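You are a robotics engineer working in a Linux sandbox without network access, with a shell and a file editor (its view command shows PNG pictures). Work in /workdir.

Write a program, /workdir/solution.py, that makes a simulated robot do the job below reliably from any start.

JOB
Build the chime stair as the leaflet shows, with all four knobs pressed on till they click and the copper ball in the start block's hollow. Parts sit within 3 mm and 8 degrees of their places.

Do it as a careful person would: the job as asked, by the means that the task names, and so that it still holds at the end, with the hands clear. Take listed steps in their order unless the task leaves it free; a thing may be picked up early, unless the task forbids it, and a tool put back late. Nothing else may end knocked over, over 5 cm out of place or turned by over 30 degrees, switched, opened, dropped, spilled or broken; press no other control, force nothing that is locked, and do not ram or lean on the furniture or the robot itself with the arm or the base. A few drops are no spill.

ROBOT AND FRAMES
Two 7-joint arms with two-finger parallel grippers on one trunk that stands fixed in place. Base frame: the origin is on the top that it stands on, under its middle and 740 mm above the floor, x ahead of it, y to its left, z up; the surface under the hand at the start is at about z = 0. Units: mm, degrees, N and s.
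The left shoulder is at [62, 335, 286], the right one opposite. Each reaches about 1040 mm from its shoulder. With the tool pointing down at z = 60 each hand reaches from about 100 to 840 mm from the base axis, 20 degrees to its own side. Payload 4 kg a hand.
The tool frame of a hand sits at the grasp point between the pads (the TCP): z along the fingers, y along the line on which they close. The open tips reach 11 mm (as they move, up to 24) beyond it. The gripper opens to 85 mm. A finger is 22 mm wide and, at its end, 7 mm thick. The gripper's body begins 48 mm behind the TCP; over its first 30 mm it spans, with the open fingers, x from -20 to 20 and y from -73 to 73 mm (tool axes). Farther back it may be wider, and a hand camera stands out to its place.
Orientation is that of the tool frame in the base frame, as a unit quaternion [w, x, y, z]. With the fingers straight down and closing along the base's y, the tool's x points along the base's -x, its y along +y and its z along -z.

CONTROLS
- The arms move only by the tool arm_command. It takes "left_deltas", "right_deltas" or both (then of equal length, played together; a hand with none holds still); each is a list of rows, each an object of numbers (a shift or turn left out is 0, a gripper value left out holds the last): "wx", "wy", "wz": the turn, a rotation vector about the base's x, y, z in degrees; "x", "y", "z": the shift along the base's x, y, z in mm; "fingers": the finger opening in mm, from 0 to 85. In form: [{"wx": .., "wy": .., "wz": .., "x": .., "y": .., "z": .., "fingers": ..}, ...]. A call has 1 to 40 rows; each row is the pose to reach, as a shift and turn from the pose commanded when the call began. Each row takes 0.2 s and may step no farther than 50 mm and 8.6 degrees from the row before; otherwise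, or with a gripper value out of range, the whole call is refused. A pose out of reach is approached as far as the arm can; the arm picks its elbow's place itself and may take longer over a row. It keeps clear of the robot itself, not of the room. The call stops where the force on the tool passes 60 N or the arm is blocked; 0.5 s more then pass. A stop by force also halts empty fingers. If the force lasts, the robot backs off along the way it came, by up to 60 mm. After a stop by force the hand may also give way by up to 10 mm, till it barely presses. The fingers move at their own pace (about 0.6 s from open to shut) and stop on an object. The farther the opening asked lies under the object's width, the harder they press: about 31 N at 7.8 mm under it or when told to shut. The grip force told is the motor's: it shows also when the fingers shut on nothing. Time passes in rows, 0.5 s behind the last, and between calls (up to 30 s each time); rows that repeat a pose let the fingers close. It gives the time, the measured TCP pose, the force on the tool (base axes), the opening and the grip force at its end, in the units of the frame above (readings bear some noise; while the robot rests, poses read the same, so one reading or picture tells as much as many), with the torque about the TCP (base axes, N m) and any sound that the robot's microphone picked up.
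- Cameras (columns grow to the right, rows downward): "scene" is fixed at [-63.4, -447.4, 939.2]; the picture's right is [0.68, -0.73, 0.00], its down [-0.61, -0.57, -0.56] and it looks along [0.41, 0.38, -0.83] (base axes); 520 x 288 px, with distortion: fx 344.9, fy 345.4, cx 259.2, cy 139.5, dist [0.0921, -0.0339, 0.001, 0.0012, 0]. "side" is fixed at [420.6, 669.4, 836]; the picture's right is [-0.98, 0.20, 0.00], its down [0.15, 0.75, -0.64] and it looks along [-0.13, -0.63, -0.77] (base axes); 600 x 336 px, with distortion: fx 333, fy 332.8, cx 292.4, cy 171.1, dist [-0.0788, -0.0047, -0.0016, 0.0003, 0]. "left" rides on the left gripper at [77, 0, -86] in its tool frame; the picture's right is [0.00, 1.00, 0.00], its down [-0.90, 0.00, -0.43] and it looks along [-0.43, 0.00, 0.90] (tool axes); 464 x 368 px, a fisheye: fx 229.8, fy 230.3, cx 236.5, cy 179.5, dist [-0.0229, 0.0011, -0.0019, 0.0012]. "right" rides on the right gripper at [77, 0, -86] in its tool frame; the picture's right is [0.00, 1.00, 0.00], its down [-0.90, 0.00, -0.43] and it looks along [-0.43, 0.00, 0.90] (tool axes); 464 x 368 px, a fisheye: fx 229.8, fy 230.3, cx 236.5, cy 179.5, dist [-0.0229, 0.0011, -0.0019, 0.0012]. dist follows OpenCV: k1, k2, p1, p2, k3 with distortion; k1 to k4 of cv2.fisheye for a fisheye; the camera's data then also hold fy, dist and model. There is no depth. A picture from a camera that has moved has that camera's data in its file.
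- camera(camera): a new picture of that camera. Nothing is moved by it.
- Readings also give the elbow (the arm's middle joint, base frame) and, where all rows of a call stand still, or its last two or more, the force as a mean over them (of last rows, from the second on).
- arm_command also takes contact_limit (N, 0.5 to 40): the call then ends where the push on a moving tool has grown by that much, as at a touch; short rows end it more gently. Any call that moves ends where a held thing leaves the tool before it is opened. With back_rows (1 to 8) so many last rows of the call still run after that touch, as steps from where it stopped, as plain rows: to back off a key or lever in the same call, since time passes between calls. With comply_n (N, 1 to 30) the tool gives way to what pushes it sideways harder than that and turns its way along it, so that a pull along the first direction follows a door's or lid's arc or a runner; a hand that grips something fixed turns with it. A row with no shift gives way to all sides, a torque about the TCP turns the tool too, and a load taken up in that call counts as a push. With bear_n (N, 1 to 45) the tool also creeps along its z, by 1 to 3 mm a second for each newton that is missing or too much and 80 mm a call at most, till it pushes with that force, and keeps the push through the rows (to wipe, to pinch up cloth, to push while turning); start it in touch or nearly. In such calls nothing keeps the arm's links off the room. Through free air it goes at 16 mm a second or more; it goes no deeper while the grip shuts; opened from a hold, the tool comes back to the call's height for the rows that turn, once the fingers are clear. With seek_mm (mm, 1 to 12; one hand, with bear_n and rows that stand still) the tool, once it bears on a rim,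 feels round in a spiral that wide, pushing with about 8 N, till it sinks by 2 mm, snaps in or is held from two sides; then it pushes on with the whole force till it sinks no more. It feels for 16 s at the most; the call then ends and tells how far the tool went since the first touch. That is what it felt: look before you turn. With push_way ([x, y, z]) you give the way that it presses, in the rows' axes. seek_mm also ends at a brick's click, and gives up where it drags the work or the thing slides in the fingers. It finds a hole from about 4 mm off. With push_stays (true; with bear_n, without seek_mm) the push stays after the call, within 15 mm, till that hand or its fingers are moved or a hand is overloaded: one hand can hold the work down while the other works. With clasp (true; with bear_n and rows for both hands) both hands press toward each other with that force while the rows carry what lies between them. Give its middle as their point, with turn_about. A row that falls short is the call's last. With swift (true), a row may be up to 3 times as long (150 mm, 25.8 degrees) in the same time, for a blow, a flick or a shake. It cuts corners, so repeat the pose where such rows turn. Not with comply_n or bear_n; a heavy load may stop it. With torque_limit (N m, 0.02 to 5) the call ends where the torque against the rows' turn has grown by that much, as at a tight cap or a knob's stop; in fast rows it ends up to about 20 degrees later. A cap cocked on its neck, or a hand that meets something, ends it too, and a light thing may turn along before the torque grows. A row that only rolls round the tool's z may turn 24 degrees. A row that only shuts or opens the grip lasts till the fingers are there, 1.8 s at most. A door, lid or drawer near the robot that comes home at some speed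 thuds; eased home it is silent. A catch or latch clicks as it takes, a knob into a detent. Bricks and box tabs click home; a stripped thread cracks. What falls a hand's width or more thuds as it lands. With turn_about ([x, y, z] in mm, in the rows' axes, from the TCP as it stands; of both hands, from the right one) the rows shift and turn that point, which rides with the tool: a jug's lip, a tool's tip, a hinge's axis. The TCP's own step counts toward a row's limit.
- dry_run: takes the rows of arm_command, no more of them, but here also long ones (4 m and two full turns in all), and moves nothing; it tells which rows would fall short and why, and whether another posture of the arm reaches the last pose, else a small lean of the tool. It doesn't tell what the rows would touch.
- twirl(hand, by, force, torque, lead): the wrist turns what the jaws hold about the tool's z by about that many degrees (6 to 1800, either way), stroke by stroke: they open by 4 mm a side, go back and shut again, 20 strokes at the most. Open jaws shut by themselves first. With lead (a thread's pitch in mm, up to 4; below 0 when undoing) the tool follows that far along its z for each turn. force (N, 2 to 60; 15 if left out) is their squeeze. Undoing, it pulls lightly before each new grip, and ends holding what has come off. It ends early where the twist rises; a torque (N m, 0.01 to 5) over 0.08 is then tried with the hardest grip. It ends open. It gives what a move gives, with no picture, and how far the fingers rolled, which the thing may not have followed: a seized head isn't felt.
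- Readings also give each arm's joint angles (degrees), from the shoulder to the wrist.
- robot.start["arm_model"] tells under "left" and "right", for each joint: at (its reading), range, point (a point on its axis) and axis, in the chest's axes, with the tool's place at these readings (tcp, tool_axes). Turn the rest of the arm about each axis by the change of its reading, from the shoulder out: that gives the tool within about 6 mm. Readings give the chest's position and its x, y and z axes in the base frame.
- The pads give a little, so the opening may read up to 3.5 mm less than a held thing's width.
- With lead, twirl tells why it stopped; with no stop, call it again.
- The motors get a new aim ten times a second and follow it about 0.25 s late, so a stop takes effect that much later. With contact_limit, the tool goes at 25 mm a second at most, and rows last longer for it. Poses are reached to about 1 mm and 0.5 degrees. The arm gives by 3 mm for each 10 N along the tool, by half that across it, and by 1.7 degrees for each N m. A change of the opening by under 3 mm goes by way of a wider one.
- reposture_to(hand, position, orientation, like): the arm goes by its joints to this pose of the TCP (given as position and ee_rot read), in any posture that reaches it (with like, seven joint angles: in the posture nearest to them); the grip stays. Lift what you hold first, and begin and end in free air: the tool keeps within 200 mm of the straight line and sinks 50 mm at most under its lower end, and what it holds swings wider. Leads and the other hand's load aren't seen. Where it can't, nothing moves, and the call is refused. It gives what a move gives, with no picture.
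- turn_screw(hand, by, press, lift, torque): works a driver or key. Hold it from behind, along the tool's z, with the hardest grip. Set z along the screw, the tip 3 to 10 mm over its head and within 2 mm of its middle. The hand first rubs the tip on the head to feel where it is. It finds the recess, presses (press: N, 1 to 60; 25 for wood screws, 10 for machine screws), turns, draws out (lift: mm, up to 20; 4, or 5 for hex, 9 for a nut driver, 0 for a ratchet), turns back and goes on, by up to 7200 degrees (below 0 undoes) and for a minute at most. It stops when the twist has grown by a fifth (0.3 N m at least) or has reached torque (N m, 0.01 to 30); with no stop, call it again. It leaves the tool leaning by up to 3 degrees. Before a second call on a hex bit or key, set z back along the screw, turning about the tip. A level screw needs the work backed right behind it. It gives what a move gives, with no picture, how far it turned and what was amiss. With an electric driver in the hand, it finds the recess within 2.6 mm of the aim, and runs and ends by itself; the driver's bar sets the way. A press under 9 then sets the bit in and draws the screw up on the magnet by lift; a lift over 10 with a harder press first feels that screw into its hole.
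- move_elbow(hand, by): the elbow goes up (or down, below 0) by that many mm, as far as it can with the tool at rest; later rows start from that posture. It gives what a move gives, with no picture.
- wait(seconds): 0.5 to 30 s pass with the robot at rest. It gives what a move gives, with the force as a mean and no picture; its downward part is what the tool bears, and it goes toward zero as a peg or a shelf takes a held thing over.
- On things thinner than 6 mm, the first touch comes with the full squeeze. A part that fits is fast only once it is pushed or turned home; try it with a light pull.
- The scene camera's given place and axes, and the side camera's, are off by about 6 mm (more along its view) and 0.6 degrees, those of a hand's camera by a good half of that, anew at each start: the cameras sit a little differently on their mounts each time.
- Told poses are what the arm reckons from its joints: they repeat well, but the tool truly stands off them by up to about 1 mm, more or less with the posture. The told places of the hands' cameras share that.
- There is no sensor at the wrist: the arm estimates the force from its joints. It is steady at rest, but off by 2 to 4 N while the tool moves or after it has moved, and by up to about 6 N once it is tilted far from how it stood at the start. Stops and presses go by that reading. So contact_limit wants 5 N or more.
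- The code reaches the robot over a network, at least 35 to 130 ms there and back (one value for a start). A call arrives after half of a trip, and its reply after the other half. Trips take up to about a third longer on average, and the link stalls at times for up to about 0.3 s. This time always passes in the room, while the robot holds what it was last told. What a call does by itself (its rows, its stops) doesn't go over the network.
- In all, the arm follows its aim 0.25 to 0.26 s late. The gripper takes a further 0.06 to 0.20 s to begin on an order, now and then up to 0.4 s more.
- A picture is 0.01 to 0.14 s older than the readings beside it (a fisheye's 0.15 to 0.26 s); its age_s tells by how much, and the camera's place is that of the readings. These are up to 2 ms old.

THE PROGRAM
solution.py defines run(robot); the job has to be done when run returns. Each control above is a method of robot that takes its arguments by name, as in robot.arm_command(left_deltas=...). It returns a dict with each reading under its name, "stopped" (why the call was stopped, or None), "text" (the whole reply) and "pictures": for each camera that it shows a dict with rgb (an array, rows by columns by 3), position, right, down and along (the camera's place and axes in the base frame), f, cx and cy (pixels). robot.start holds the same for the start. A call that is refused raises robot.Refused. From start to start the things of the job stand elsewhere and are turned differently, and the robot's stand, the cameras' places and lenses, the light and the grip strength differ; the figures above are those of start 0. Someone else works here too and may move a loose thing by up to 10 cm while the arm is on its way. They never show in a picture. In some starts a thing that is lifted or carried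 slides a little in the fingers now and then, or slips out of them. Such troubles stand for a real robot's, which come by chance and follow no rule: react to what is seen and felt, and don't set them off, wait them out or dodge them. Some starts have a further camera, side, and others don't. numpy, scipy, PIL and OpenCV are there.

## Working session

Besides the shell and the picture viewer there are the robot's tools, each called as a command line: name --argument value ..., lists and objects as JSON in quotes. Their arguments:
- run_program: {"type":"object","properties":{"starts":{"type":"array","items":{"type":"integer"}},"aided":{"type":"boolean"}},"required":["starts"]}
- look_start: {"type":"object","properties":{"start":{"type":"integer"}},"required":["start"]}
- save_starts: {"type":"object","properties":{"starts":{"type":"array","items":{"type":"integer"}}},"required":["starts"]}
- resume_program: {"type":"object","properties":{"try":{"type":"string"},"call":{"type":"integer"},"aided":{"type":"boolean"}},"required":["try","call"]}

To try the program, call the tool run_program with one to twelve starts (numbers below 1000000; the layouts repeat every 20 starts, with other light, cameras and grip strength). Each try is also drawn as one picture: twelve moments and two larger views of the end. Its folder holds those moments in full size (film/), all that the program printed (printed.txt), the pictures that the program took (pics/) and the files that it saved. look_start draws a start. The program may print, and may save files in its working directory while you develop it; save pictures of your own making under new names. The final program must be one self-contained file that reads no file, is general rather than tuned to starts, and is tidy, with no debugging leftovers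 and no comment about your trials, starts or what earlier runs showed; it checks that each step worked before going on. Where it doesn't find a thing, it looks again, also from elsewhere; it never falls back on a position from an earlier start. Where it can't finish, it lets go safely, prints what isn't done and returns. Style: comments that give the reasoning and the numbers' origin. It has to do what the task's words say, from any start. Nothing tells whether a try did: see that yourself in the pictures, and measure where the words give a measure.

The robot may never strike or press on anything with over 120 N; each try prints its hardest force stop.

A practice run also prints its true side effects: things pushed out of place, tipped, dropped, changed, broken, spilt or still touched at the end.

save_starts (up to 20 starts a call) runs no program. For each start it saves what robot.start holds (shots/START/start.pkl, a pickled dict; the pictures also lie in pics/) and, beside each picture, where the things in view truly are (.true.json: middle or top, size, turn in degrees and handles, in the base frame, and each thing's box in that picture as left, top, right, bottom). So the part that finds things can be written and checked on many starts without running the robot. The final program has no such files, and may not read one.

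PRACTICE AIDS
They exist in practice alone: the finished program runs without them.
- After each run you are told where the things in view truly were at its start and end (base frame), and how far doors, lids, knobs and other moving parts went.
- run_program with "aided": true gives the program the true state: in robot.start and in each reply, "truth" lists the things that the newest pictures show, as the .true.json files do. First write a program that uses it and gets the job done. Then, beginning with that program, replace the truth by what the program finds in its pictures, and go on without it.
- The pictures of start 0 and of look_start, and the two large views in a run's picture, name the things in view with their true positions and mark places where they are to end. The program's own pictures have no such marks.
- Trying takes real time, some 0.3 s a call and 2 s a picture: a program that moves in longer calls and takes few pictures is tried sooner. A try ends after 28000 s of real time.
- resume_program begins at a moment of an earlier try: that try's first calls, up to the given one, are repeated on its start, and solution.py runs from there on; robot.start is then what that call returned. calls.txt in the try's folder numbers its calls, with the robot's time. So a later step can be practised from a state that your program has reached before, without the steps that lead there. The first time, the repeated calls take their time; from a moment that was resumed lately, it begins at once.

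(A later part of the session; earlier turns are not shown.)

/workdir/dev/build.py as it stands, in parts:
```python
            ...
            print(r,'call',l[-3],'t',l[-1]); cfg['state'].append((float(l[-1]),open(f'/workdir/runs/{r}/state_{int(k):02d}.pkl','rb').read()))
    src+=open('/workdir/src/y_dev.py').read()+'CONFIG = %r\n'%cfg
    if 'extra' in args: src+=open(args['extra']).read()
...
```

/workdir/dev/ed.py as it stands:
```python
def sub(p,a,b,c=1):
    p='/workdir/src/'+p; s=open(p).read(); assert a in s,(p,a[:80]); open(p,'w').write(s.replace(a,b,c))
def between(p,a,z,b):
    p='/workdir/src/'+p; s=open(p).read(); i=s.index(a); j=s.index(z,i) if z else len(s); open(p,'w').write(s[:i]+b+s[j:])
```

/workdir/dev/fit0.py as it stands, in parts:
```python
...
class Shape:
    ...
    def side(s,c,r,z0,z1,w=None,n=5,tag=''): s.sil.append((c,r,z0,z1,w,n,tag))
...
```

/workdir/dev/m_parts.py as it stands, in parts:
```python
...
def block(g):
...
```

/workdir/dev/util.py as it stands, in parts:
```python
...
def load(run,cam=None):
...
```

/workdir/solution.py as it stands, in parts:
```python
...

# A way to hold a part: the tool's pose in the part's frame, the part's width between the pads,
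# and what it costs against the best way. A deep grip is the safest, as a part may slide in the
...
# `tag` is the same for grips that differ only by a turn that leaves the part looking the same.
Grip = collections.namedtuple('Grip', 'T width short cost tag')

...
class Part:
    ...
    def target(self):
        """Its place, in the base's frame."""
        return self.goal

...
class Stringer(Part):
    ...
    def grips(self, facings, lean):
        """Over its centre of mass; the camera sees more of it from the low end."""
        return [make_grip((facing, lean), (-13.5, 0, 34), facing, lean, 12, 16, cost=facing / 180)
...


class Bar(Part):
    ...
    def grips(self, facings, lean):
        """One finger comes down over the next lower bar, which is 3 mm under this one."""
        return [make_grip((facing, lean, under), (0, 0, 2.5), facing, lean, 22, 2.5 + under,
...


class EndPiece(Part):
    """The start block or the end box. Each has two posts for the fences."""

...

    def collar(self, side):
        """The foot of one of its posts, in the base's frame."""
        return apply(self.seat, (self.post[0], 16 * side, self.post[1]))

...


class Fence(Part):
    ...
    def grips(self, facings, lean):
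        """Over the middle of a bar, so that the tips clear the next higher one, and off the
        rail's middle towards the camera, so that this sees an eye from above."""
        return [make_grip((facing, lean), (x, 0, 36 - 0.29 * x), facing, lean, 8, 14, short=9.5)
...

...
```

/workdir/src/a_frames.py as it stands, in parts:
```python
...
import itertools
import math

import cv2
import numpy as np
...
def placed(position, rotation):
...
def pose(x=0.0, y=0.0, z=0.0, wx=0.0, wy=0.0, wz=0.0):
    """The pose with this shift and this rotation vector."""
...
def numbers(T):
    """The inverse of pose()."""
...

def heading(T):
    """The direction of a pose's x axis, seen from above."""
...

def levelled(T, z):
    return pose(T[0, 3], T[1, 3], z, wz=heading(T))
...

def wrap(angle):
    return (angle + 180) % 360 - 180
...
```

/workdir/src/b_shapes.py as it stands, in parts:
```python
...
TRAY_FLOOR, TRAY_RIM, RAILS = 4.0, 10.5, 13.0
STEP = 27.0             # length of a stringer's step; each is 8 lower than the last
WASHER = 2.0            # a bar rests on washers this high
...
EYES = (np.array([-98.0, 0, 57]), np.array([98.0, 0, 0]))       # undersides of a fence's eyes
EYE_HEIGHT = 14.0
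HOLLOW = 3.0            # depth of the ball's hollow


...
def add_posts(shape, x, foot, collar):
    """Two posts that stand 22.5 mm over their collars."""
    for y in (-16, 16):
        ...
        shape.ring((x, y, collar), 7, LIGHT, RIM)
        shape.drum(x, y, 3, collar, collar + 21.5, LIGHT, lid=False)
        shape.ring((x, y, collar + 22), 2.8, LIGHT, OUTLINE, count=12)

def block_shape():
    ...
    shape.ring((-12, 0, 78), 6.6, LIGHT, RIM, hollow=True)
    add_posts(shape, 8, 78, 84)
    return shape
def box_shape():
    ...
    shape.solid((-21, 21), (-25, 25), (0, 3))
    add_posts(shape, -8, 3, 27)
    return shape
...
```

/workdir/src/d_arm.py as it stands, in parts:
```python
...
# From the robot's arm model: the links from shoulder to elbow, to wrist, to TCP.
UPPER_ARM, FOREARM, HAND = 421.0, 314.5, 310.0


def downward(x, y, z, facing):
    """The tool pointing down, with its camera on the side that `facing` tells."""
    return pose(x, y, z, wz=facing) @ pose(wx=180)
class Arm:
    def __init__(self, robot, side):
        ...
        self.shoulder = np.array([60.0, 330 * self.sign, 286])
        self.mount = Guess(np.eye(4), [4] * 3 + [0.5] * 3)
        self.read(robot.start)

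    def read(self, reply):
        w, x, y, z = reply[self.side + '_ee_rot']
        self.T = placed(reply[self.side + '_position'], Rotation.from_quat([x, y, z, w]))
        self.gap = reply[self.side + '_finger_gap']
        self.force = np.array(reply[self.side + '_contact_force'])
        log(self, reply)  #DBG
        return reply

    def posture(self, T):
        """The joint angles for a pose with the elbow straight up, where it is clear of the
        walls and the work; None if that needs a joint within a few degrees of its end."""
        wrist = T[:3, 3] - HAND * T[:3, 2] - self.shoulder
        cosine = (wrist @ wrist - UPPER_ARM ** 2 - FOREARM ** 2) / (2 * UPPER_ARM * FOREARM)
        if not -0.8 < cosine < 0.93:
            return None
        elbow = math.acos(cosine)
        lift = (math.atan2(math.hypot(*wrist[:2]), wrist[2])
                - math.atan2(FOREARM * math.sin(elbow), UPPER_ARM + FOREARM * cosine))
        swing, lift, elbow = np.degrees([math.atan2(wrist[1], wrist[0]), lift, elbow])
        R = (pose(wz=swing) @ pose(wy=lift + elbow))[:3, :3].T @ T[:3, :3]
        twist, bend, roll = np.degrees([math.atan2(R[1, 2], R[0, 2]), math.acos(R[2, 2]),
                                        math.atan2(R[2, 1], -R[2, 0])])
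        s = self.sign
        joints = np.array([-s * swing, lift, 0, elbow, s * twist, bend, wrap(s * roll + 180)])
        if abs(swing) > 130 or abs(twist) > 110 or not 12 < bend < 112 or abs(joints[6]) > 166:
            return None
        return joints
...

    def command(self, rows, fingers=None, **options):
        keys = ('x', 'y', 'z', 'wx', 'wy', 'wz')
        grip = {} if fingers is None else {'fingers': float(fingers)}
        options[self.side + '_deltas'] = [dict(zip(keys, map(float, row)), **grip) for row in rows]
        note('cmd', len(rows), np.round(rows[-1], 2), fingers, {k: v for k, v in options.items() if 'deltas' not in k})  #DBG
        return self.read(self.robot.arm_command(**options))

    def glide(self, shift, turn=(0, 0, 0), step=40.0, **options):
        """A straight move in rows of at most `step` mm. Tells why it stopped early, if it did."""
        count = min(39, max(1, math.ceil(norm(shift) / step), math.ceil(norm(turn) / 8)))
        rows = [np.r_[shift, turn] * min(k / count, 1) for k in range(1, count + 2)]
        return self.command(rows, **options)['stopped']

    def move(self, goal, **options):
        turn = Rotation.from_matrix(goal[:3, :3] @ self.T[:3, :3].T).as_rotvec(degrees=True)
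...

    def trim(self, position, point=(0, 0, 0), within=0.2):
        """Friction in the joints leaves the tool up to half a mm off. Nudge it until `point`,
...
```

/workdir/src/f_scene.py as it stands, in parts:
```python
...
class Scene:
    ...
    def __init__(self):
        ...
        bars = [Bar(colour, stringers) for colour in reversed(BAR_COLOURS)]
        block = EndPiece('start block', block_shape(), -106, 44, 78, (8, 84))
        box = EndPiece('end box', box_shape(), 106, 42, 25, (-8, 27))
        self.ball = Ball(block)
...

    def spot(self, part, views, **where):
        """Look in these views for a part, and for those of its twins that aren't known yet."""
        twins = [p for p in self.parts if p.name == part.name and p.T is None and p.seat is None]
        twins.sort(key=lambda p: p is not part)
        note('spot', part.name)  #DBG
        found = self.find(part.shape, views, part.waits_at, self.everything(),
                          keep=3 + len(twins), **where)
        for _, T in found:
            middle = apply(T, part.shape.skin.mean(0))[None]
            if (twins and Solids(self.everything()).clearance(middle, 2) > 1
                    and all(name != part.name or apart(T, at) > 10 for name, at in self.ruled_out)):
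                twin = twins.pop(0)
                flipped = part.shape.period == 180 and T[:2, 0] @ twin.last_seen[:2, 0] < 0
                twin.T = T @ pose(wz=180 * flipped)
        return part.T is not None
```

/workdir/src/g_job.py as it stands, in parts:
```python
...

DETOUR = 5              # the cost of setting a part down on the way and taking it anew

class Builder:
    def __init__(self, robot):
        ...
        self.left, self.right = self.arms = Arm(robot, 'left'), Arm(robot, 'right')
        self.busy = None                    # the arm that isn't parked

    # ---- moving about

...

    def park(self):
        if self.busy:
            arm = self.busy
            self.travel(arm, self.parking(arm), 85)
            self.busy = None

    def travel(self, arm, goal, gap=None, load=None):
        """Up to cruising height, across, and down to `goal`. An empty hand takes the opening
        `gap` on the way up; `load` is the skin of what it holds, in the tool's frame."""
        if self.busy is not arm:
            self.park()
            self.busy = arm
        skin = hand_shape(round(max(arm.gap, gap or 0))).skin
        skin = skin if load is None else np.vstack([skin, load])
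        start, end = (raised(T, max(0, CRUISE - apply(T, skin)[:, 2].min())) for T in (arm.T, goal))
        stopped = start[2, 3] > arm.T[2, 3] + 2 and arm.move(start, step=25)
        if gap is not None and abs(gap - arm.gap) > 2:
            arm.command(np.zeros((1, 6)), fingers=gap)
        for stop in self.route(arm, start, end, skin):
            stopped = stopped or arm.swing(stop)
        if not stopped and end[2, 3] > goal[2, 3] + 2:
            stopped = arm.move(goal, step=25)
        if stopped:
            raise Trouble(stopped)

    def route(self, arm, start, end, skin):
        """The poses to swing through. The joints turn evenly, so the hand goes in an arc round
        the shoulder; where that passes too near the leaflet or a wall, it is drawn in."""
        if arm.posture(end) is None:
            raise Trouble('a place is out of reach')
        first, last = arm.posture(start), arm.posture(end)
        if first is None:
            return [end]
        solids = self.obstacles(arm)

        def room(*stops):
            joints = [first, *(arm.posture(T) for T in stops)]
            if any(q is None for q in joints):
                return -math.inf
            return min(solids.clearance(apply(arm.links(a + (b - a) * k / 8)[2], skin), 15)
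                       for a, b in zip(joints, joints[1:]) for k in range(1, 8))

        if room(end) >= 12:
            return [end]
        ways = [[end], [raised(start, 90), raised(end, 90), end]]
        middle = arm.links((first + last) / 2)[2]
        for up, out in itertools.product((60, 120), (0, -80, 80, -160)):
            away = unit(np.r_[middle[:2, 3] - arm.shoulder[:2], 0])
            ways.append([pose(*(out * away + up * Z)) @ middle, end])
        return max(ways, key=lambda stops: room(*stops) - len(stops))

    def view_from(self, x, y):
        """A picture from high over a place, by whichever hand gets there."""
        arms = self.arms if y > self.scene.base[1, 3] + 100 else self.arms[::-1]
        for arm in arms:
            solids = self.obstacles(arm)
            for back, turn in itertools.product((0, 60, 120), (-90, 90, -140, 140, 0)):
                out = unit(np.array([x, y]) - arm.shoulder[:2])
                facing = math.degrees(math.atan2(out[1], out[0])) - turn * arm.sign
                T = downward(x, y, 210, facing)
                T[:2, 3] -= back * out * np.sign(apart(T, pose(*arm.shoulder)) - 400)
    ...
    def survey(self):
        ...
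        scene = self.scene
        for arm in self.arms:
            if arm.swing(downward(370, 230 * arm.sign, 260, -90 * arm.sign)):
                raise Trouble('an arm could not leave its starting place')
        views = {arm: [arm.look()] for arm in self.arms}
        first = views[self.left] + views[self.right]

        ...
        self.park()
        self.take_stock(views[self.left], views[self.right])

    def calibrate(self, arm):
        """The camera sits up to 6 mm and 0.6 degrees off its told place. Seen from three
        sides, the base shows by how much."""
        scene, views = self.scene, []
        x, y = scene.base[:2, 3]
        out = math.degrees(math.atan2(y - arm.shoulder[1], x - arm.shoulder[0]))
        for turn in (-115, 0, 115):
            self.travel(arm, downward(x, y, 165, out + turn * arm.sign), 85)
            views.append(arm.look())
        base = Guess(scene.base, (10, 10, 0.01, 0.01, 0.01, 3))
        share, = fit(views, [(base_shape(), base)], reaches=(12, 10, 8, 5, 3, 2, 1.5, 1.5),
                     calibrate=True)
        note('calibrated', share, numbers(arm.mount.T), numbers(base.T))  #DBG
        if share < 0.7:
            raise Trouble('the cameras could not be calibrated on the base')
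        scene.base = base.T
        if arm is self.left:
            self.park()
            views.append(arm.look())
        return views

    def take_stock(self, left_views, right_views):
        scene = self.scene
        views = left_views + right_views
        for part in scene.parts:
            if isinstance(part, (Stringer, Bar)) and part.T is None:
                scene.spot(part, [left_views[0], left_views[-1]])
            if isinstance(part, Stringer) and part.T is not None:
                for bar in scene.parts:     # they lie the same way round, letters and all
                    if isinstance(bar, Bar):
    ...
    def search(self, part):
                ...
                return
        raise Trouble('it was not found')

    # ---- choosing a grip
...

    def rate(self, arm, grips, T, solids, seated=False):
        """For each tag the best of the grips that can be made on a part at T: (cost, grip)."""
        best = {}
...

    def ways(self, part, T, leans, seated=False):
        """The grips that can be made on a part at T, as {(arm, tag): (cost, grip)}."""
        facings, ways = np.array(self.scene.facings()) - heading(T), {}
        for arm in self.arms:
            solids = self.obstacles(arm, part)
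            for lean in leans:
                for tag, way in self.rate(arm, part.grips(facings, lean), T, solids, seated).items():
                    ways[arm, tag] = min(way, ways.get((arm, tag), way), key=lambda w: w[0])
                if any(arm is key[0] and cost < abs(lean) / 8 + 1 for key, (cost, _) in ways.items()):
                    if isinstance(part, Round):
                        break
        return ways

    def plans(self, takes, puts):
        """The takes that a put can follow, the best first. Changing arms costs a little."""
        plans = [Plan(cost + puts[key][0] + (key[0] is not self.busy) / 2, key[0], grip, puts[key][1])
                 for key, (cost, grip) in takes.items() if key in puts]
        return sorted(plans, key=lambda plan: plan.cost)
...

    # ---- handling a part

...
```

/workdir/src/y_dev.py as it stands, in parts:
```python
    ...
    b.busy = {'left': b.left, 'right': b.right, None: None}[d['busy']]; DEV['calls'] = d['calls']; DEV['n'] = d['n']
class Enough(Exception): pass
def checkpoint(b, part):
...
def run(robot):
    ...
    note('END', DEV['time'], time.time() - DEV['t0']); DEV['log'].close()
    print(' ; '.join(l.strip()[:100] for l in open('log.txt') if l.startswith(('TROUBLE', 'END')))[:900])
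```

```bash
cd /workdir && cp -r src dev/src_v1
python3 - <<'E'
exec(open('dev/ed.py').read())
# ---- arm
sub('d_arm.py','''        self.mount = Guess(np.eye(4), [4] * 3 + [0.5] * 3)
        self.read(robot.start)
''','''        self.mount = Guess(np.eye(4), [4] * 3 + [0.5] * 3)
        self.load = None                    # the part in its fingers
        self.read(robot.start)
''')
between('d_arm.py','    def read(self, reply):','    def posture','''    def read(self, reply):
        w, x, y, z = reply[self.side + '_ee_rot']
        self.T = placed(reply[self.side + '_position'], Rotation.from_quat([x, y, z, w]))
        self.gap = reply[self.side + '_finger_gap']
        self.clicked = bool(re.search('heard:.*(snap|click)', reply['text']))
        self.force = np.array(reply[self.side + '_contact_force'])  #DBG
        log(self, reply)  #DBG
        if self.load and not self.holds(self.load.grip):
            self.load.last_seen, self.load.strayed = self.T @ self.load.held, True
            self.load = None
            self.look()  #DBG
            raise Trouble('it slipped out of the fingers')
        return reply.get('stopped')

    def call(self, control, **arguments):
        """Use one of the robot's controls. Tells why it stopped early, if it did."""
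        try:
            return self.read(getattr(self.robot, control)(**arguments))
        except self.robot.Refused as refusal:
            raise Trouble(f'the robot refused a move ({refusal})') from None

    def holds(self, grip):
        """The pads give, so the opening reads up to 3.5 mm under the width."""
        return -4.5 < self.gap - grip.width < 2.5

''')
between('d_arm.py','    def command(self','    def move','''    def command(self, rows, fingers=None, **options):
        keys = ('x', 'y', 'z', 'wx', 'wy', 'wz')
        grip = {} if fingers is None else {'fingers': float(fingers)}
        options[self.side + '_deltas'] = [dict(zip(keys, map(float, row)), **grip) for row in rows]
        note('cmd', len(rows), np.round(rows[-1], 2), fingers, {k: v for k, v in options.items() if 'deltas' not in k})  #DBG
        return self.call('arm_command', **options)

    def glide(self, shift, turn=(0, 0, 0), step=25.0, **options):
        """A straight move in rows of at most `step` mm, and one more to settle."""
        count = min(39, max(1, math.ceil(norm(shift) / step), math.ceil(norm(turn) / 8)))
        rows = [np.r_[shift, turn] * min(k / count, 1) for k in range(1, count + 2)]
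        return self.command(rows, **options)

''')
between('d_arm.py','    def trim(self',None,'''    def descend(self, goal, step=5):
        """Go down to where nothing should be, ready to stop at a touch."""
        stopped = self.move(goal, step=step, contact_limit=10)
        if stopped and self.T[2, 3] > goal[2, 3] + 2:
            raise Trouble('something is in the way')
        return stopped

    def trim(self, position, point=(0, 0, 0), within=0.3):
        """Friction in the joints leaves the tool half a mm off or more. Nudge it until `point`,
        which rides with it, is at `position`."""
        for _ in range(4):
            miss = position - apply(self.T, point)
            if norm(miss[:2]) < within and abs(miss[2]) < 0.8:
                return
            self.glide(0.7 * miss)

    def swing(self, goal):
        """Go by the joints. Unlike long rows, this doesn't let the elbow wander off."""
        x, y, z, w = Rotation.from_matrix(goal[:3, :3]).as_quat().tolist()
        note('swing', numbers(goal)[:3].round(), round(heading(goal)), self.posture(goal).round())  #DBG
        stopped = self.call('reposture_to', hand=self.side, position=goal[:3, 3].tolist(),
                            orientation=[w, x, y, z], like=self.posture(goal).tolist())
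        if stopped:
            raise Trouble(stopped)

    def fingers(self, gap):
        self.command(np.zeros((2, 6)), fingers=gap)

    def let_go(self):
        """Open the fingers by less than they took to pass the part, and lift them clear."""
        part, self.load = self.load, None
        self.fingers(part.grip.width + OPEN_BY - 3)
        self.glide(55 * Z, step=12)

    def look(self):
        """The arm creeps on for a moment after a move, and a picture is a quarter second old."""
        self.call('wait', seconds=0.5)
        picture = self.robot.camera(camera=self.side)['pictures'][self.side]
        view = View(picture, self.T[:3, 3], self.mount, self.gap)
        keep(view, self, picture)  #DBG
        self.T = view.tool
        return view


''')
sub('d_arm.py','''UPPER_ARM, FOREARM, HAND = 421.0, 314.5, 310.0
''','''UPPER_ARM, FOREARM, HAND = 421.0, 314.5, 310.0

OPEN_BY = 13            # the fingers pass a part this much wider than it is
SQUEEZE = 8             # asking for this much less than the width gives the full 31 N
''')
sub('a_frames.py','import math\n','import math\nimport re\n')
# ---- shapes
sub('b_shapes.py','''    """Two posts that stand 22.5 mm over their collars."""''','''    """Two posts, each with a collar on which a fence's eye rests."""''')
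sub('b_shapes.py','collar, collar + 21.5, LIGHT','collar, collar + POST - 1, LIGHT')
sub('b_shapes.py','(x, y, collar + 22), 2.8','(x, y, collar + POST - 0.5), 2.8')
sub('b_shapes.py','add_posts(shape, 8, 78, 84)','add_posts(shape, 8, 78, 84.7)')
sub('b_shapes.py','add_posts(shape, -8, 3, 27)','add_posts(shape, -8, 3, 27.7)')
sub('b_shapes.py','EYE_HEIGHT = 14.0\n','EYE_HEIGHT = 14.0\nPOST = 21.8             # a post stands this high over its collar\n')
E
cat > src/e_parts.py <<'E'
# ---------------------------------------------------------------- parts

# A way to hold a part: the tool's pose in the part's frame, the part's width between the pads,
# and what it costs against the best way. A deep grip is the safest, as a part may slide in the
# fingers; where it leaves them no room at the seat, the part is let go `short` above that.
# `tag` is the same for grips that differ only by a turn that leaves the part looking the same.
Grip = collections.namedtuple('Grip', 'T width short cost tag')

LEANS = (0, -15, 15, -25, 25, -35, 35, -45, 45)     # about the line on which the fingers close


def bite(lean, depth, aside):
    """How far from the pads' ends they meet a point, if it is `aside` of their middle and their
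    lowest corner is `depth` under it. They are 22 wide."""
    lean = math.radians(lean)
    return (depth - 11 * abs(math.sin(lean)) + aside * math.sin(lean)) / math.cos(lean)


def make_grip(tag, point, facing, lean, width, depth, aside=0.0, short=0.0, cost=0.0):
    back = bite(lean, depth, aside) - tip_reach(width)
    T = downward(*point, facing) @ pose(wy=lean) @ pose(aside, 0, back)
    return Grip(T, width, short, cost + abs(lean) / 8, tag)


class Part:
    """`lead` is how far a part slides home after it first meets its seat."""

    waits_at = None         # the height of its fixture; None for what lies about
    rise = 24               # the last look before the grip is taken from this much higher
    leans = LEANS[:3]       # with which it may be built in
    crown = None            # where closed fingers press it home, if it is let go short of that
    waist = 0.0             # the height of the middle about which a round part may be turned

    def __init__(self, name, shape, lead, goal=None):
        self.name, self.shape, self.lead, self.goal = name, shape, lead, goal
        self.T = None                       # where it lies loose, if that is known
        self.seat = None                    # its pose on the base, once it is built in
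        self.grip = self.held = None        # while it is held: its pose in the tool's frame
        self.last_seen = pose(350)
        self.strayed = False                # it has fallen, and may lie anyhow
        self.failures = []                  # (arm, grip) of the takes that went wrong

    def target(self):
        """Its place, in the base's frame."""
        return self.goal

    def grips(self, facings, lean):
        raise NotImplementedError

    def grudge(self, arm, grip):
        """What a grip costs for being like those that went wrong."""
        return sum((arm is other) + 4 * (norm(grip.T[:3, 3] - bad.T[:3, 3]) < 3
                                         and abs(grip.T[:3, 1] @ bad.T[:3, 1]) > 0.9)
                   for other, bad in self.failures)


class Stringer(Part):
    waits_at, rise = TRAY_FLOOR, 48

    def __init__(self, groove):
        super().__init__('stringer', stringer_shape(), BASE_TOP - SEAT, groove)

    def grips(self, facings, lean):
        """Over its centre of mass; the camera sees more of it from the low end."""
        return [make_grip((facing, lean), (-13.5, 0, 34), facing, lean, 12, 16, cost=facing / 180)
                for facing in (0, 180)]


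class Bar(Part):
    waits_at, crown = RAILS, (0, 0, 5)

    def __init__(self, colour, stringers):
        self.step, self.stringers = list(BAR_COLOURS).index(colour), stringers
        super().__init__(colour + ' bar', bar_shape(self.step, *BAR_COLOURS[colour]), 12 - WASHER)

    def target(self):
        pin = ((self.step - 2.5) * 27.1, 0, step_top(self.step) + WASHER)
        right, left = sorted((apply(s.seat, pin) for s in self.stringers), key=lambda p: p[1])
        return pose(*(left + right) / 2, wz=bearing(left - right) - 90)

    def grips(self, facings, lean):
        """One finger comes down over the next lower bar, which is 3 mm under this one."""
        return [make_grip((facing, lean, under), (0, 0, 2.5), facing, lean, 22, 2.5 + under,
                          short=max(0, under - 1.2), cost=(7 - under) / 2)
                for facing in (90, -90) for under in (7, 1, -1.2)]


class EndPiece(Part):
    """The start block or the end box. Each has two posts for the fences."""

    def __init__(self, name, shape, x, length, height, post):
        super().__init__(name, shape, BASE_TOP - SEAT, pose(x, 0, SEAT))
        self.length, self.height, self.post = length, height, post
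        self.depth = min(height - 9, 24)
        self.rise = self.depth + 14

    def collar(self, side):
        """The foot of one of its posts, in the base's frame."""
        return apply(self.seat, (self.post[0], 16 * side, self.post[1]))

    def grips(self, facings, lean):
        """The camera sees it best from outside the stair. In place there is no room for a finger
        between it and the bars, so a grip along its length (tag None) serves only to move it."""
        point, depth = (0, 0, self.height - self.depth / 2), self.depth / 2
        outward = bearing(self.goal[:3, 3])
        across = [make_grip((turn, lean), point, outward + turn, lean, 50, depth, cost=turn / 180)
                  for turn in (0, 180)]
        return across + [make_grip(None, point, facing, lean, self.length, depth)
                         for facing in (90, 270)]


class Fence(Part):
    waits_at, rise, crown = 10.0, 30, (0, 0, 40)

    def __init__(self, side, block, box):
        super().__init__('fence', fence_shape(), POST)
        self.side, self.block, self.box = side, block, box

    def target(self):
        high, low = self.block.collar(self.side), self.box.collar(self.side)
        return pose(*((high + low) / 2)[:2], low[2], wz=bearing(low - high))

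    def grips(self, facings, lean):
        """Over the middle of a bar, so that the tips clear the next higher one, and off the
        rail's middle towards the camera, so that this sees an eye from above."""
        return [make_grip((facing, lean), (x, 0, 36 - 0.29 * x), facing, lean, 8, 14, short=9)
                for x, facing in ((13.5, 0), (-13.5, 180))]


class Round(Part):
    """A part that can be taken from any side. `shoulder` is how far above its waist the pads
    still find its full width."""

    leans = LEANS[:1]

    def grips(self, facings, lean):
        """Off-centre and shallow grips are for when it lies against something, or the hand has
        to lean. Less than 2.5 mm on the pads would be within the errors of arm and camera."""
        grips = []
        for depth, aside in itertools.product(self.depths, (0, -4, 4, -7, 7)):
            margin = bite(lean, depth, aside) + self.shoulder
            cost = abs(aside) / 4 + 5 * (1 - margin / (self.depths[0] + self.shoulder))
            tag = (depth, aside, lean if self.shoulder else 0)
            grips += [make_grip(tag, self.waist * Z, facing, lean, self.width, depth, aside,
                                self.short(depth), cost) for facing in facings if margin > 2.5]
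        return grips

    def short(self, depth):
        return 0


class Ball(Round):
    width, waist, shoulder, depths = 12.7, 6.35, 0, (5.0, 3.2)

    def __init__(self, block):
        super().__init__('ball', Sphere(self.waist, COPPER), HOLLOW)
        self.block = block

    def target(self):
        return self.block.seat @ pose(-12, 0, self.block.height - HOLLOW)

    def short(self, depth):
        """The tips stop 1 mm over the block."""
        return depth - self.waist + HOLLOW + 1


class Knob(Round):
    width, waist, shoulder, depths = 15, 9.0, 4, (7.5, 4.5, 1.0)

    def __init__(self, piece, side):
        super().__init__('knob', knob_shape(), POST - EYE_HEIGHT)
        self.piece, self.side = piece, side

    def target(self):
        return pose(*self.piece.collar(self.side) + EYE_HEIGHT * Z)


E
python3 - <<'E'
exec(open('/workdir/dev/ed.py').read())
between('a_frames.py','def heading(T):','def levelled','''def bearing(vector):
    """The direction of a vector, seen from above."""
    return math.degrees(math.atan2(vector[1], vector[0]))


def heading(T):
    return bearing(T[:3, 0])


''')
sub('a_frames.py','def wrap(angle):','''def turned(A, B):
    """The angle between two poses."""
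    return norm(numbers(inv(A) @ B)[3:])


def wrap(angle):''')
sub('f_scene.py','(8, 84))','(8, 84.7))'); sub('f_scene.py','(-8, 27))','(-8, 27.7))')
E
```

```text
(no output)
```

```bash
cd /workdir && python3 - <<'E'
exec(open('/workdir/dev/ed.py').read())
sub('e_parts.py','''    leans = LEANS[:1]

    def grips(self, facings, lean):
        """Off-centre''','''    def grips(self, facings, lean):
        """Off-centre''')
sub('e_parts.py','''12.7, 6.35, 0, (5.0, 3.2)
''','''12.7, 6.35, 0, (5.0, 3.2)
    leans = LEANS[:1]
''')
between('g_job.py','    def park(self):','    def route','''    def park(self):
        if self.busy:
            self.travel(self.busy, self.parking(self.busy), 85)
            self.busy = None

    def travel(self, arm, goal, gap=None):
        """Up to cruising height and across, to `goal` or as far over it as that height asks.
        An empty hand takes the opening `gap` once it is up."""
        if self.busy is not arm:
            self.park()
            self.busy = arm
        skin = hand_shape(round(max(arm.gap, gap or 0))).skin
        if arm.load:
            skin = np.vstack([skin, apply(arm.load.held, arm.load.shape.skin)])
        start, end = (raised(T, max(0, CRUISE - apply(T, skin)[:, 2].min())) for T in (arm.T, goal))
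        if start[2, 3] > arm.T[2, 3] + 2 and arm.move(start):
            raise Trouble('the hand caught on something')
        if gap is not None and abs(gap - arm.gap) > 2:
            arm.command(np.zeros((1, 6)), fingers=gap)
        for stop in self.route(arm, start, end, skin):
            arm.swing(stop)

''')
between('g_job.py','    def route','    def view_from','''    def route(self, arm, start, end, skin):
        """The poses to swing through. The joints turn evenly, so the hand goes in an arc round
        the shoulder. Where that passes too near the leaflet or a wall, it is raised or drawn in;
        where it bulges by nearly the 200 mm that the robot allows, it is made in two halves."""
        first, last = arm.posture(start), arm.posture(end)
        if last is None:
            raise Trouble('a place is out of reach')
        if first is None:
            return [end]
        solids = self.obstacles(arm)

        def room(*stops):
            joints = [first, *(arm.posture(T) for T in stops)]
            if any(q is None for q in joints):
                return -math.inf
            return min(solids.clearance(apply(arm.links(a + (b - a) * k / 8)[2], skin), 15)
                       for a, b in zip(joints, joints[1:]) for k in range(1, 8))

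        middle = arm.links((first + last) / 2)[2]
        bulge = norm(middle[:3, 3] - (start[:3, 3] + end[:3, 3]) / 2)
        plain = [middle, end] if bulge > 150 else [end]
        if room(*plain) >= 12:
            return plain
        ways = [plain, [raised(T, 90) for T in (start, *plain)] + [end]]
        away = spoke(bearing(middle[:3, 3] - arm.shoulder))
        for up, out in itertools.product((60, 120), (0, -80, 80, -160)):
            ways.append([pose(*(out * away + up * Z)) @ middle, end])
        return max(ways, key=lambda stops: room(*stops) - len(stops))

''')
sub('g_job.py','''                out = unit(np.array([x, y]) - arm.shoulder[:2])
                facing = math.degrees(math.atan2(out[1], out[0])) - turn * arm.sign
                T = downward(x, y, 210, facing)''','''                out = unit(np.array([x, y]) - arm.shoulder[:2])
                T = downward(x, y, 210, bearing(out) - turn * arm.sign)''')
sub('g_job.py','''            if arm.swing(downward(370, 230 * arm.sign, 260, -90 * arm.sign)):
                raise Trouble('an arm could not leave its starting place')
''','''            arm.swing(downward(370, 230 * arm.sign, 260, -90 * arm.sign))
''')
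between('g_job.py','    def calibrate(self','    def take_stock','''    def calibrate(self, arm):
        """The camera sits up to 6 mm and 0.6 degrees off its told place. Seen from three
        sides, the base shows by how much. If they disagree, the base has been moved."""
        scene, shape = self.scene, base_shape()
        for _ in range(3):
            x, y = scene.base[:2, 3]
            out, views = bearing(scene.base[:3, 3] - arm.shoulder), []
            for turn in (-115, 0, 115):
                self.travel(arm, downward(x, y, 165, out + turn * arm.sign), 85)
                views.append(arm.look())
            base = Guess(scene.base, (10, 10, 0.01, 0.01, 0.01, 3))
            share, = fit(views, [(shape, base)], reaches=(12, 10, 8, 5, 3, 2, 1.5, 1.5),
                         calibrate=True)
            note('calibrated', share, numbers(arm.mount.T), numbers(base.T))  #DBG
            if share > 0.75:
                scene.base = base.T
                return views
            arm.mount.frame = arm.mount.prior
            for _, T in scene.find(shape, [arm.look()], 0, scene.fixtures, ROUGH)[:1]:
                scene.base = levelled(T, 0)
        raise Trouble('the cameras could not be calibrated on the base')

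''')
sub('g_job.py','''        for arm in self.arms:
            views[arm] += self.calibrate(arm)
        self.park()
''','''        for arm in self.arms:
            views[arm] += self.calibrate(arm)
            self.park()
        views[self.left].append(self.left.look())
''')
sub('g_job.py','''        self.take_stock(views[self.left], views[self.right])
''','''        self.take_stock(views[self.left], views[self.right])
        for part in scene.parts:            # these stand tall enough to be in the hand's way
            if isinstance(part, EndPiece) and part.T is None:
                self.search(part)
''')
sub('g_job.py','''        raise Trouble('it was not found')
''','''        scene.ruled_out.clear()
        raise Trouble(f'the {part.name} was not found')
''')
sub('g_job.py','''    def rate(self, arm, grips, T, solids, seated=False):
        """For each tag the best of the grips that can be made on a part at T: (cost, grip)."""''','''    def rate(self, arm, grips, T, solids, seated=False):
        """For each tag the best of the grips that can be made on a part at T: (cost, grip)."""''')
between('g_job.py','    def ways(self','    def plans','''    def ways(self, part, T, leans, seated=False):
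        """The grips that can be made on a part at T, as {(arm, tag): (cost, grip)}."""
        facings, ways = np.array(self.scene.facings()) - heading(T), {}
        for arm in self.arms:
            solids = self.obstacles(arm, part)
            for lean in leans:
                grips = [grip._replace(cost=grip.cost + (T is part.T) * part.grudge(arm, grip))
                         for grip in part.grips(facings, lean)]
                rated = self.rate(arm, grips, T, solids, seated)
                for tag, way in rated.items():
                    ways[arm, tag] = min(way, ways.get((arm, tag), way), key=lambda w: w[0])
                if isinstance(part, Round) and not seated:      # these have hundreds of grips
                    if any(cost < abs(lean) / 8 + 1 for cost, _ in rated.values()):
                        break
        return ways

''')
between('g_job.py','    # ---- handling a part',None,'''    # ---- taking a part

    def sight(self, arm, part, turns=False):
        """Measure a part anew from where the hand is. Somebody may have moved it."""
        scene, view, before = self.scene, arm.look(), part.T
        share, T = scene.refit(part.shape, before, [view], scene.everything(part), turns=turns)
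        note('sight', part.name, round(share, 2), numbers(inv(before) @ T), numbers(T))  #DBG
        shown(view, [(part.shape, T)], scene.everything(part))  #DBG
        part.last_seen = before
        if share < SEEN:
            part.T = None
            if not scene.spot(part, [view], centre=before[:2, 3], radius=130):
                scene.ruled_out.append((part.name, before))
            raise Trouble('it is not where it was')
        part.T = T
        if apart(T, before) > 8 or turned(T, before) > 8:
            raise Trouble('it lies otherwise than it seemed')

    def take(self, plan, part):
        _, arm, grip, put = plan
        gap = grip.width + OPEN_BY
        part.failures.append((arm, grip))
        self.travel(arm, raised(part.T @ grip.T, part.rise + 40), gap)
        part.failures.pop()
        self.sight(arm, part, turns=isinstance(part, EndPiece))
        arm.descend(raised(part.T @ grip.T, part.rise))
        self.sight(arm, part)
        goal = part.T @ grip.T
        part.failures.append((arm, grip))
        if self.room(arm, goal, gap, self.obstacles(arm, part)) < 1:
            raise Trouble('the fingers have no room')
        arm.move(raised(goal, part.rise - 3))
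        if not arm.descend(goal, step=3):
            arm.trim(goal[:3, 3], within=0.8)
        arm.fingers(grip.width - SQUEEZE)
        if not arm.holds(grip):
            arm.fingers(gap)
            raise Trouble('the grip missed')
        # The pads centre it and turn it square; along them it stays where it was. A round part
        # is from now on thought of as turned to suit the grip with which it is put in place.
        x, _, z, _, wy, _ = numbers(inv(arm.T) @ goal)
        part.held, waist = pose(x, 0, z, wy=wy) @ inv(put.T), part.waist * Z
        part.held[:3, 3] += apply(pose(x, 0, z, wy=wy) @ inv(grip.T), waist) - apply(part.held, waist)
        part.T, part.grip, part.failures, arm.load = None, put, [], part
        self.taken_from = arm.T
        arm.glide(16 * Z, step=4)

    def set_down(self, arm, goal):
        """Bring the tool to `goal`, or down to where its load touches, and let go."""
        part = arm.load
        self.travel(arm, goal)
        arm.move(raised(goal, 16), step=5, contact_limit=10)
        arm.trim(raised(goal, 16)[:3, 3], within=0.6)
        arm.move(raised(goal, -2), step=1.2, contact_limit=7)
        part.T = arm.T @ part.held
        part.T[2, 3] = (goal @ part.held)[2, 3]
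        arm.let_go()

    # ---- building a part in

    def find_stair(self, view, others):
        """The stair's pose as the arm has to reckon it in this posture."""
        scene, stair = self.scene, self.scene.stair()
        work = Guess(scene.base, WORK)
        best = (*fit([view], [(stair, work)], others), work.T)
        note('stair', round(best[0], 2), work.strayed())  #DBG
        if best[0] < SEEN:                  # the base lies loose, and may have been shifted
            for T in view.sweep(base_shape(), scene.base[:2, 3], 120, 0):
                share, T = scene.refit(stair, T, [view], others, WORK)
                note('stair elsewhere', round(share, 2), numbers(inv(scene.base) @ T))  #DBG
                best = max(best, (share - 0.1, T), key=lambda entry: entry[0])
        if best[0] < 0.3:
            raise Trouble('the stair was lost from sight')
        before, scene.base = scene.base, levelled(best[1], 0)
        if apart(scene.base, before) > 8 or turned(scene.base, before) > 4:
            raise Trouble('the stair has been moved')
        return best[1]

    def line_up(self, arm):
        """Measure the held part and the stair in one picture. Gives the pose of the part's seat.
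        The part may have slid down in the fingers, or swung between them."""
        scene, part, view = self.scene, arm.load, arm.look()
        T = view.tool @ part.held
        work = self.find_stair(view, scene.around() + [(part.shape, T)])
        others = scene.around() + [(scene.stair(), work)]
        pads = inv(part.held) @ pose(z=tip_reach(arm.gap) - 8)
        tilt = 0.1 if isinstance(part, Round) else 1

        def trial(slid, swung):
            guess = Guess(raised(T @ pads @ pose(wy=swung) @ inv(pads), -slid),
                          (0.6, 0.5, 2, 0.3 * tilt, 3 * tilt, 0.3 * tilt), pads)
            share, = fit([view], [(part.shape, guess)], others, reaches=(6, 4, 2.5, 1.5, 1.5))
            return share - 0.04 * bool(slid or swung), guess.T

        trials = [trial(slid, 0) for slid in (0, 4, 8, 12)]
        if max(share for share, _ in trials) < SEEN and not isinstance(part, Round):
            trials += [trial(slid, swung) for slid in (0, 6, 12, 18) for swung in (-14, -7, 0, 7, 14)]
        share, found = max(trials, key=lambda entry: entry[0])
        note('line_up', round(share, 2), 'load', numbers(inv(T @ pads) @ found @ pads), 'off', numbers(inv(work @ part.target()) @ found))  #DBG
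        shown(view, [(scene.stair(), work), (part.shape, found)], scene.around())  #DBG
        part.held = inv(view.tool) @ found
        return work @ part.target()

    def insert(self, arm):
        """Bring the held part down into its seat. Tells whether it went in."""
        part = arm.load
        seat = self.line_up(arm)
        above = raised(seat, part.lead + 2)
        arm.move(above @ inv(part.held))
        arm.trim(above[:3, 3], part.held[:3, 3])

        def height():
            return (arm.T @ part.held)[2, 3] - seat[2, 3]

        # Where the fingers have no room at the seat they stop short; else it is pushed home.
        drop = height() + 2
        if part.grip.short:
            drop = min(drop, arm.T[2, 3] - (seat @ part.grip.T)[2, 3] - part.grip.short)
        end = max(0, height() - drop)
        note('aligned', numbers(inv(seat) @ arm.T @ part.held), 'end', round(end, 1))  #DBG
        arm.glide(-drop * Z, step=1.2, contact_limit=7)
        note('descended', numbers(inv(seat) @ arm.T @ part.held))  #DBG
        if isinstance(part, Knob):
            if not arm.clicked and height() < part.lead - 2:
                arm.glide(-(height() + 6) * Z, step=1.2, contact_limit=25)
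            return arm.clicked
        return height() < end + (part.lead - end) / 2

    def build_in(self, arm):
        scene, part = self.scene, arm.load
        seat = scene.base @ part.target()
        self.travel(arm, raised(seat, part.lead + 20) @ inv(part.held))
        arm.descend(raised(self.line_up(arm), part.lead + 6) @ inv(part.held))
        if not any(self.insert(arm) for _ in range(6)):
            raise Trouble('it would not go in')
        part.last_seen, part.strayed = seat, True
        arm.let_go()
        self.inspect(arm, part)

    def press(self, arm, part, seat):
        """Press a part home with the closed fingers. Tells by how much it stands too high."""
        skin, solids = hand_shape(0).skin, Solids([(part.shape, seat)])
        goal = arm.T.copy()
        goal[:3, 3] += apply(seat, part.crown) + 15 * Z - apply(arm.T, tip_reach(0) * Z)
        while solids.clearance(apply(goal, skin), 1) > 0.1:
            goal = raised(goal, -0.2)
        arm.move(raised(goal, 14), fingers=0, step=12)
        arm.glide(-17 * Z, step=1.2, contact_limit=7)
        height = arm.T[2, 3] - goal[2, 3]
        note('felt', arm.T[:3, 3] - goal[:3, 3], arm.force)  #DBG
        arm.glide(40 * Z, step=12, fingers=part.grip.width + OPEN_BY)
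        return height

    def inspect(self, arm, part):
        """See whether a part sits in its place, and just where: the next ones go by that."""
        scene, target = self.scene, part.target()
        if part.crown is not None and abs(self.press(arm, part, scene.base @ target)) > 2:
            raise Trouble('it does not feel seated')
        view = arm.look()
        work = self.find_stair(view, scene.around() + [(part.shape, scene.base @ target)])
        guess = Guess(work @ target, (1, 1, 0.3, 0.1, 0.1, 1))
        share, = fit([view], [(part.shape, guess)], scene.around() + [(scene.stair(), work)])
        note('inspect', part.name, round(share, 2), guess.strayed())  #DBG
        shown(view, [(scene.stair(), work), (part.shape, guess.T)], scene.around())  #DBG
        if not isinstance(part, Knob) and (share < 0.35 or apart(guess.T, work @ target) > 2.5):
            raise Trouble('it does not look seated')
        part.seat = target if isinstance(part, Knob) else levelled(inv(work) @ guess.T, target[2, 3])

    # ---- the whole

    def put_back(self):
        """A part that is still held goes back to where it was taken from."""
        if self.busy and self.busy.load:
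            self.set_down(self.busy, self.taken_from)

    def install(self, part):
        for _ in range(TRIES):
            try:
                self.put_back()
                if part.T is None:
                    self.search(part)
                plan, place = self.plan(part)
                note('plan', part.name, plan.arm.side, round(plan.cost, 1), numbers(plan.take.T), plan.take.tag, None if place is None else numbers(place))  #DBG
                self.take(plan, part)
                if place is None:
                    return self.build_in(plan.arm)
                self.set_down(plan.arm, place @ inv(part.held))
            except Trouble as trouble:
                print(f'The {part.name}: {trouble}.')
                note('TROUBLE', part.name, trouble)  #DBG
                if part.strayed and part.T is None: self.look_round(part)  #DBG
        raise Trouble(f'the {part.name} could not be built in')

    def ball_rests(self):
        """The hollow is shallow, and the ball may have been shaken out of it."""
        scene, ball = self.scene, self.scene.ball
        views = self.view_from(*(scene.base @ ball.seat)[:2, 3])
        others = scene.around() + [(scene.stair(ball), scene.base)]
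        share, T = scene.refit(ball.shape, scene.base @ ball.seat, views, others)
        note('ball at the end', round(share, 2), numbers(inv(scene.base @ ball.seat) @ T))  #DBG
        return share > 0.35 and apart(T, scene.base @ ball.seat) < 4

    def build(self):
        scene = self.scene
        self.survey()
        for part in scene.parts:
            if part.seat is not None: continue  #DBG
            checkpoint(self, part)  #DBG
            self.install(part)
        if not self.ball_rests():
            scene.ball.seat = None
            self.install(scene.ball)

    def finish(self):
        for step in (self.put_back, self.park):
            try:
                step()
            except Trouble as trouble:
                print(f'While clearing the hands: {trouble}.')
        missing = [part.name for part in self.scene.parts if part.seat is None]
        print('Not built in: ' + ', '.join(missing) if missing else 'The chime stair is built.')


def run(robot):
    builder = Builder(robot)
    try:
        builder.build()
    except Trouble as trouble:
        print(f'Stopping: {trouble}.')
    builder.finish()
''')
sub('g_job.py','''DETOUR = 5 ''','''TRIES = 8               # for each part; a detour counts as one
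DETOUR = 5 ''')
sub('g_job.py','''        self.busy = None                    # the arm that isn't parked
''','''        self.busy = None                    # the arm that isn't parked
        self.taken_from = None              # the tool's pose when it took what it holds
''')
sub('g_job.py','''            if isinstance(part, (Stringer, Bar)) and part.T is None:
                scene.spot(part, [left_views[0], left_views[-1]])
''','''            if isinstance(part, (Stringer, Bar)) and part.T is None:
                if not scene.spot(part, [left_views[0], left_views[-1]]):
                    scene.spot(part, left_views[1:-1])
''')
between('f_scene.py','    def spot(self',None,'''    def spot(self, part, views, **where):
        """Look in these views for a part, and for those of its twins that aren't known yet."""
        twins = [p for p in self.parts if p.name == part.name and p.T is None and p.seat is None]
        twins.sort(key=lambda p: p is not part)
        note('spot', part.name)  #DBG
        for z in dict.fromkeys([part.waits_at, None]):
            found = self.find(part.shape, views, z, self.everything(), keep=3 + len(twins), **where)
            for _, T in found:
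                middle = apply(T, part.shape.skin.mean(0))[None]
                if (twins and Solids(self.everything()).clearance(middle, 2) > 1
                        and all(name != part.name or apart(T, at) > 10 for name, at in self.ruled_out)):
                    twin = twins.pop(0)
                    flipped = part.shape.period == 180 and T[:2, 0] @ twin.last_seen[:2, 0] < 0
                    twin.T = T @ pose(wz=180 * flipped)
            if part.T is not None:
                return True
        return False


''')
s=open('src/y_dev.py').read()
s=s.replace("class Enough(Exception): pass","""def look_round(b, part):
    x, y = part.last_seen[:2, 3]; note('look_round', x, y)
    try:
        b.view_from(x, y); b.view_from(x + 60, y - 60)
    except Trouble as t: note('look_round failed', t)
Builder.look_round = look_round
class Enough(Exception): pass""")
s=s.replace("""    print(' ; '.join(l.strip()[:100] for l in open('log.txt') if l.startswith(('TROUBLE', 'END')))[:900])""","")
open('src/y_dev.py','w').write(s)
E
cat > dev/brief.py <<'E'
import sys,re,glob
def n(s): return [float(x) for x in s.split()]
runs=[r.split('/')[-1] for a in sys.argv[1:] if a!='-q' for r in sorted(glob.glob('/workdir/runs/'+a+('*' if '_' not in a else '')),key=lambda r:int(r.split('start')[-1]))]
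for run in runs:
    out=''
    for l in open(f'/workdir/runs/{run}/log.txt'):
        B=[x for x in re.findall(r'\[([-\d. e]+)\]',l)]; w=l.split()
        sh=lambda: re.search(r' (-?\d\.\d+|0) ',l)[1].lstrip('0')
        if l.startswith('====='): out+='\n'+w[1]+' '+w[2][:6]
        elif l.startswith('calibrated'): out+=' cal%.2f'%float(w[1])
        elif l.startswith('plan'): out+=' '+('L' if ' left ' in l else 'R')+('' if l.strip().endswith('None') else '(detour)')
        elif l.startswith('sight'): out+=' s'+sh()
        elif l.startswith('stair else'): out+=' E'+sh()
        elif l.startswith('stair'): out+=' w'+sh()
        elif l.startswith('line_up'):
            ld=n(B[0]); out+='/'+sh()+('<SLID %.1f,%.1f,%.1f r%.1f>'%(*ld[:3],ld[4]) if max(abs(x) for x in ld[:3])>1.5 or abs(ld[4])>2 else '')
        elif l.startswith('aligned'): end=float(w[-1])
        elif l.startswith('descended'): o=n(B[0]); out+=' D%.1f'%(o[2]-end)
        elif l.startswith(('sought','pressed')): o=n(B[0]); out+=' %s%.1f'%(w[0][:4].upper(),o[2])
        elif l.startswith('felt'): out+=' F%.1f'%n(B[0])[2]
        elif l.startswith('inspect'): out+='/i'+sh()
        elif l.startswith('ball at'): out+=' ball'+sh()
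        elif l.startswith('TROUBLE'): out+=' !'+l[8:].strip()[-30:]+'!'
        elif l.startswith('END'): out+=' END %.0f/%.0f'%(float(w[1]),float(w[2]))
        elif l.startswith('Traceback'): out+=' !TRACEBACK!'
        if 'left the tool' in l: out+=' <LEFT TOOL>'
        if re.search('heard',l): out+=' <'+l.split('heard:')[1].strip()[:14]+'>'
    L=out.split('\n')
    if '-q' in sys.argv: L=[l for i,l in enumerate(L) if i==0 or re.search(r'!|SLID|LEFT|thud| E\.|detour|D.*D[-\d]|END',l)]
    print(run,'\n   '.join(L))
E
python3 dev/build.py; cat dev/t_plan.py | head -50
```

```text
1719 lines
exec(open('/workdir/dev/t.py').read())
class Fake:
    def __init__(s,k): s.start=pickle.load(open(f'/workdir/shots/{k}/start.pkl','rb'))
def setup(k):
    b=Builder(Fake(k)); sc=b.scene; T=truth(k); used=[]
    at=lambda t,z:pose(*t['centre'][:2],z,wz=t['yaw'])
    get=lambda n:[t for t in T if n in t['name']]
    sc.base=at(get('base')[0],0); f=get('fence'); mid=pose(*(np.array(f[0]['centre'][:2])+f[1]['centre'][:2])/2,wz=f[0]['yaw'])
    sc.trays.append((tray_shape(143,148.5,DARK),mid@pose(0,-89.5))); y0={8:50,18:50}.get(k,f[0]['centre'][1]+310); x0=683 if k in(5,6,8,18) else 733
    sc.corner=pose(x0,y0-633); sc.fixtures+=[(walls_shape(),sc.corner)]
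    cal=pickle.load(open('/workdir/dev/cal.pkl','rb')); sc.fixtures.append((leaflet_shape(),levelled(cal[k][3],0) if k in cal else pose(x0-195,y0)))
    s=get('stringer'); sc.trays.append((pale_tray_shape(),pose(*(np.array(s[0]['centre'][:2])+s[1]['centre'][:2])/2,wz=s[0]['yaw'])@pose(0,-88.5)))
    for p in sc.parts:
        for t in get(p.name.replace(' bar',' chime')):
            if not any(t is u for u in used):
                used.append(t); p.T=at(t,p.waits_at or sc.floor(at(t,0)))
                if isinstance(p,Fence): sc.fixtures.append((fence_stand_shape(),p.T))
                break
    return b
if __name__=='__main__':
  for k in [int(a) for a in sys.argv[1:]]:
    b=setup(k); out=[]; t0=time.time()
    for p in b.scene.parts:
        if p.T is not None:
            t=time.time(); tag=''
            try:
                pl,T=b.plan(p); b.busy=pl.arm
                if T is not None: tag='D(%d,%d)'%tuple(T[:2,3])
            except Trouble as e: out.append(p.name+' FAIL '+str(e)); pl=None
            if pl:
                lean=round(math.degrees(math.acos(np.clip(-pl.take.T[2,2],-1,1))))
                if tag or pl.cost>3.5 or lean and not isinstance(p,Bar): out.append('%s %s%.0f%s%s%s%s'%(p.name,pl.arm.side[0],pl.cost,' lean%d'%lean if lean else '',pl.take.tag if isinstance(p,Round) else '',tag,' %.0fs'%(time.time()-t) if time.time()-t>3 else ''))
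        p.seat=p.target(); p.T=None
    print(k,'%.0fs'%(time.time()-t0),' | '.join(out),flush=True)
```

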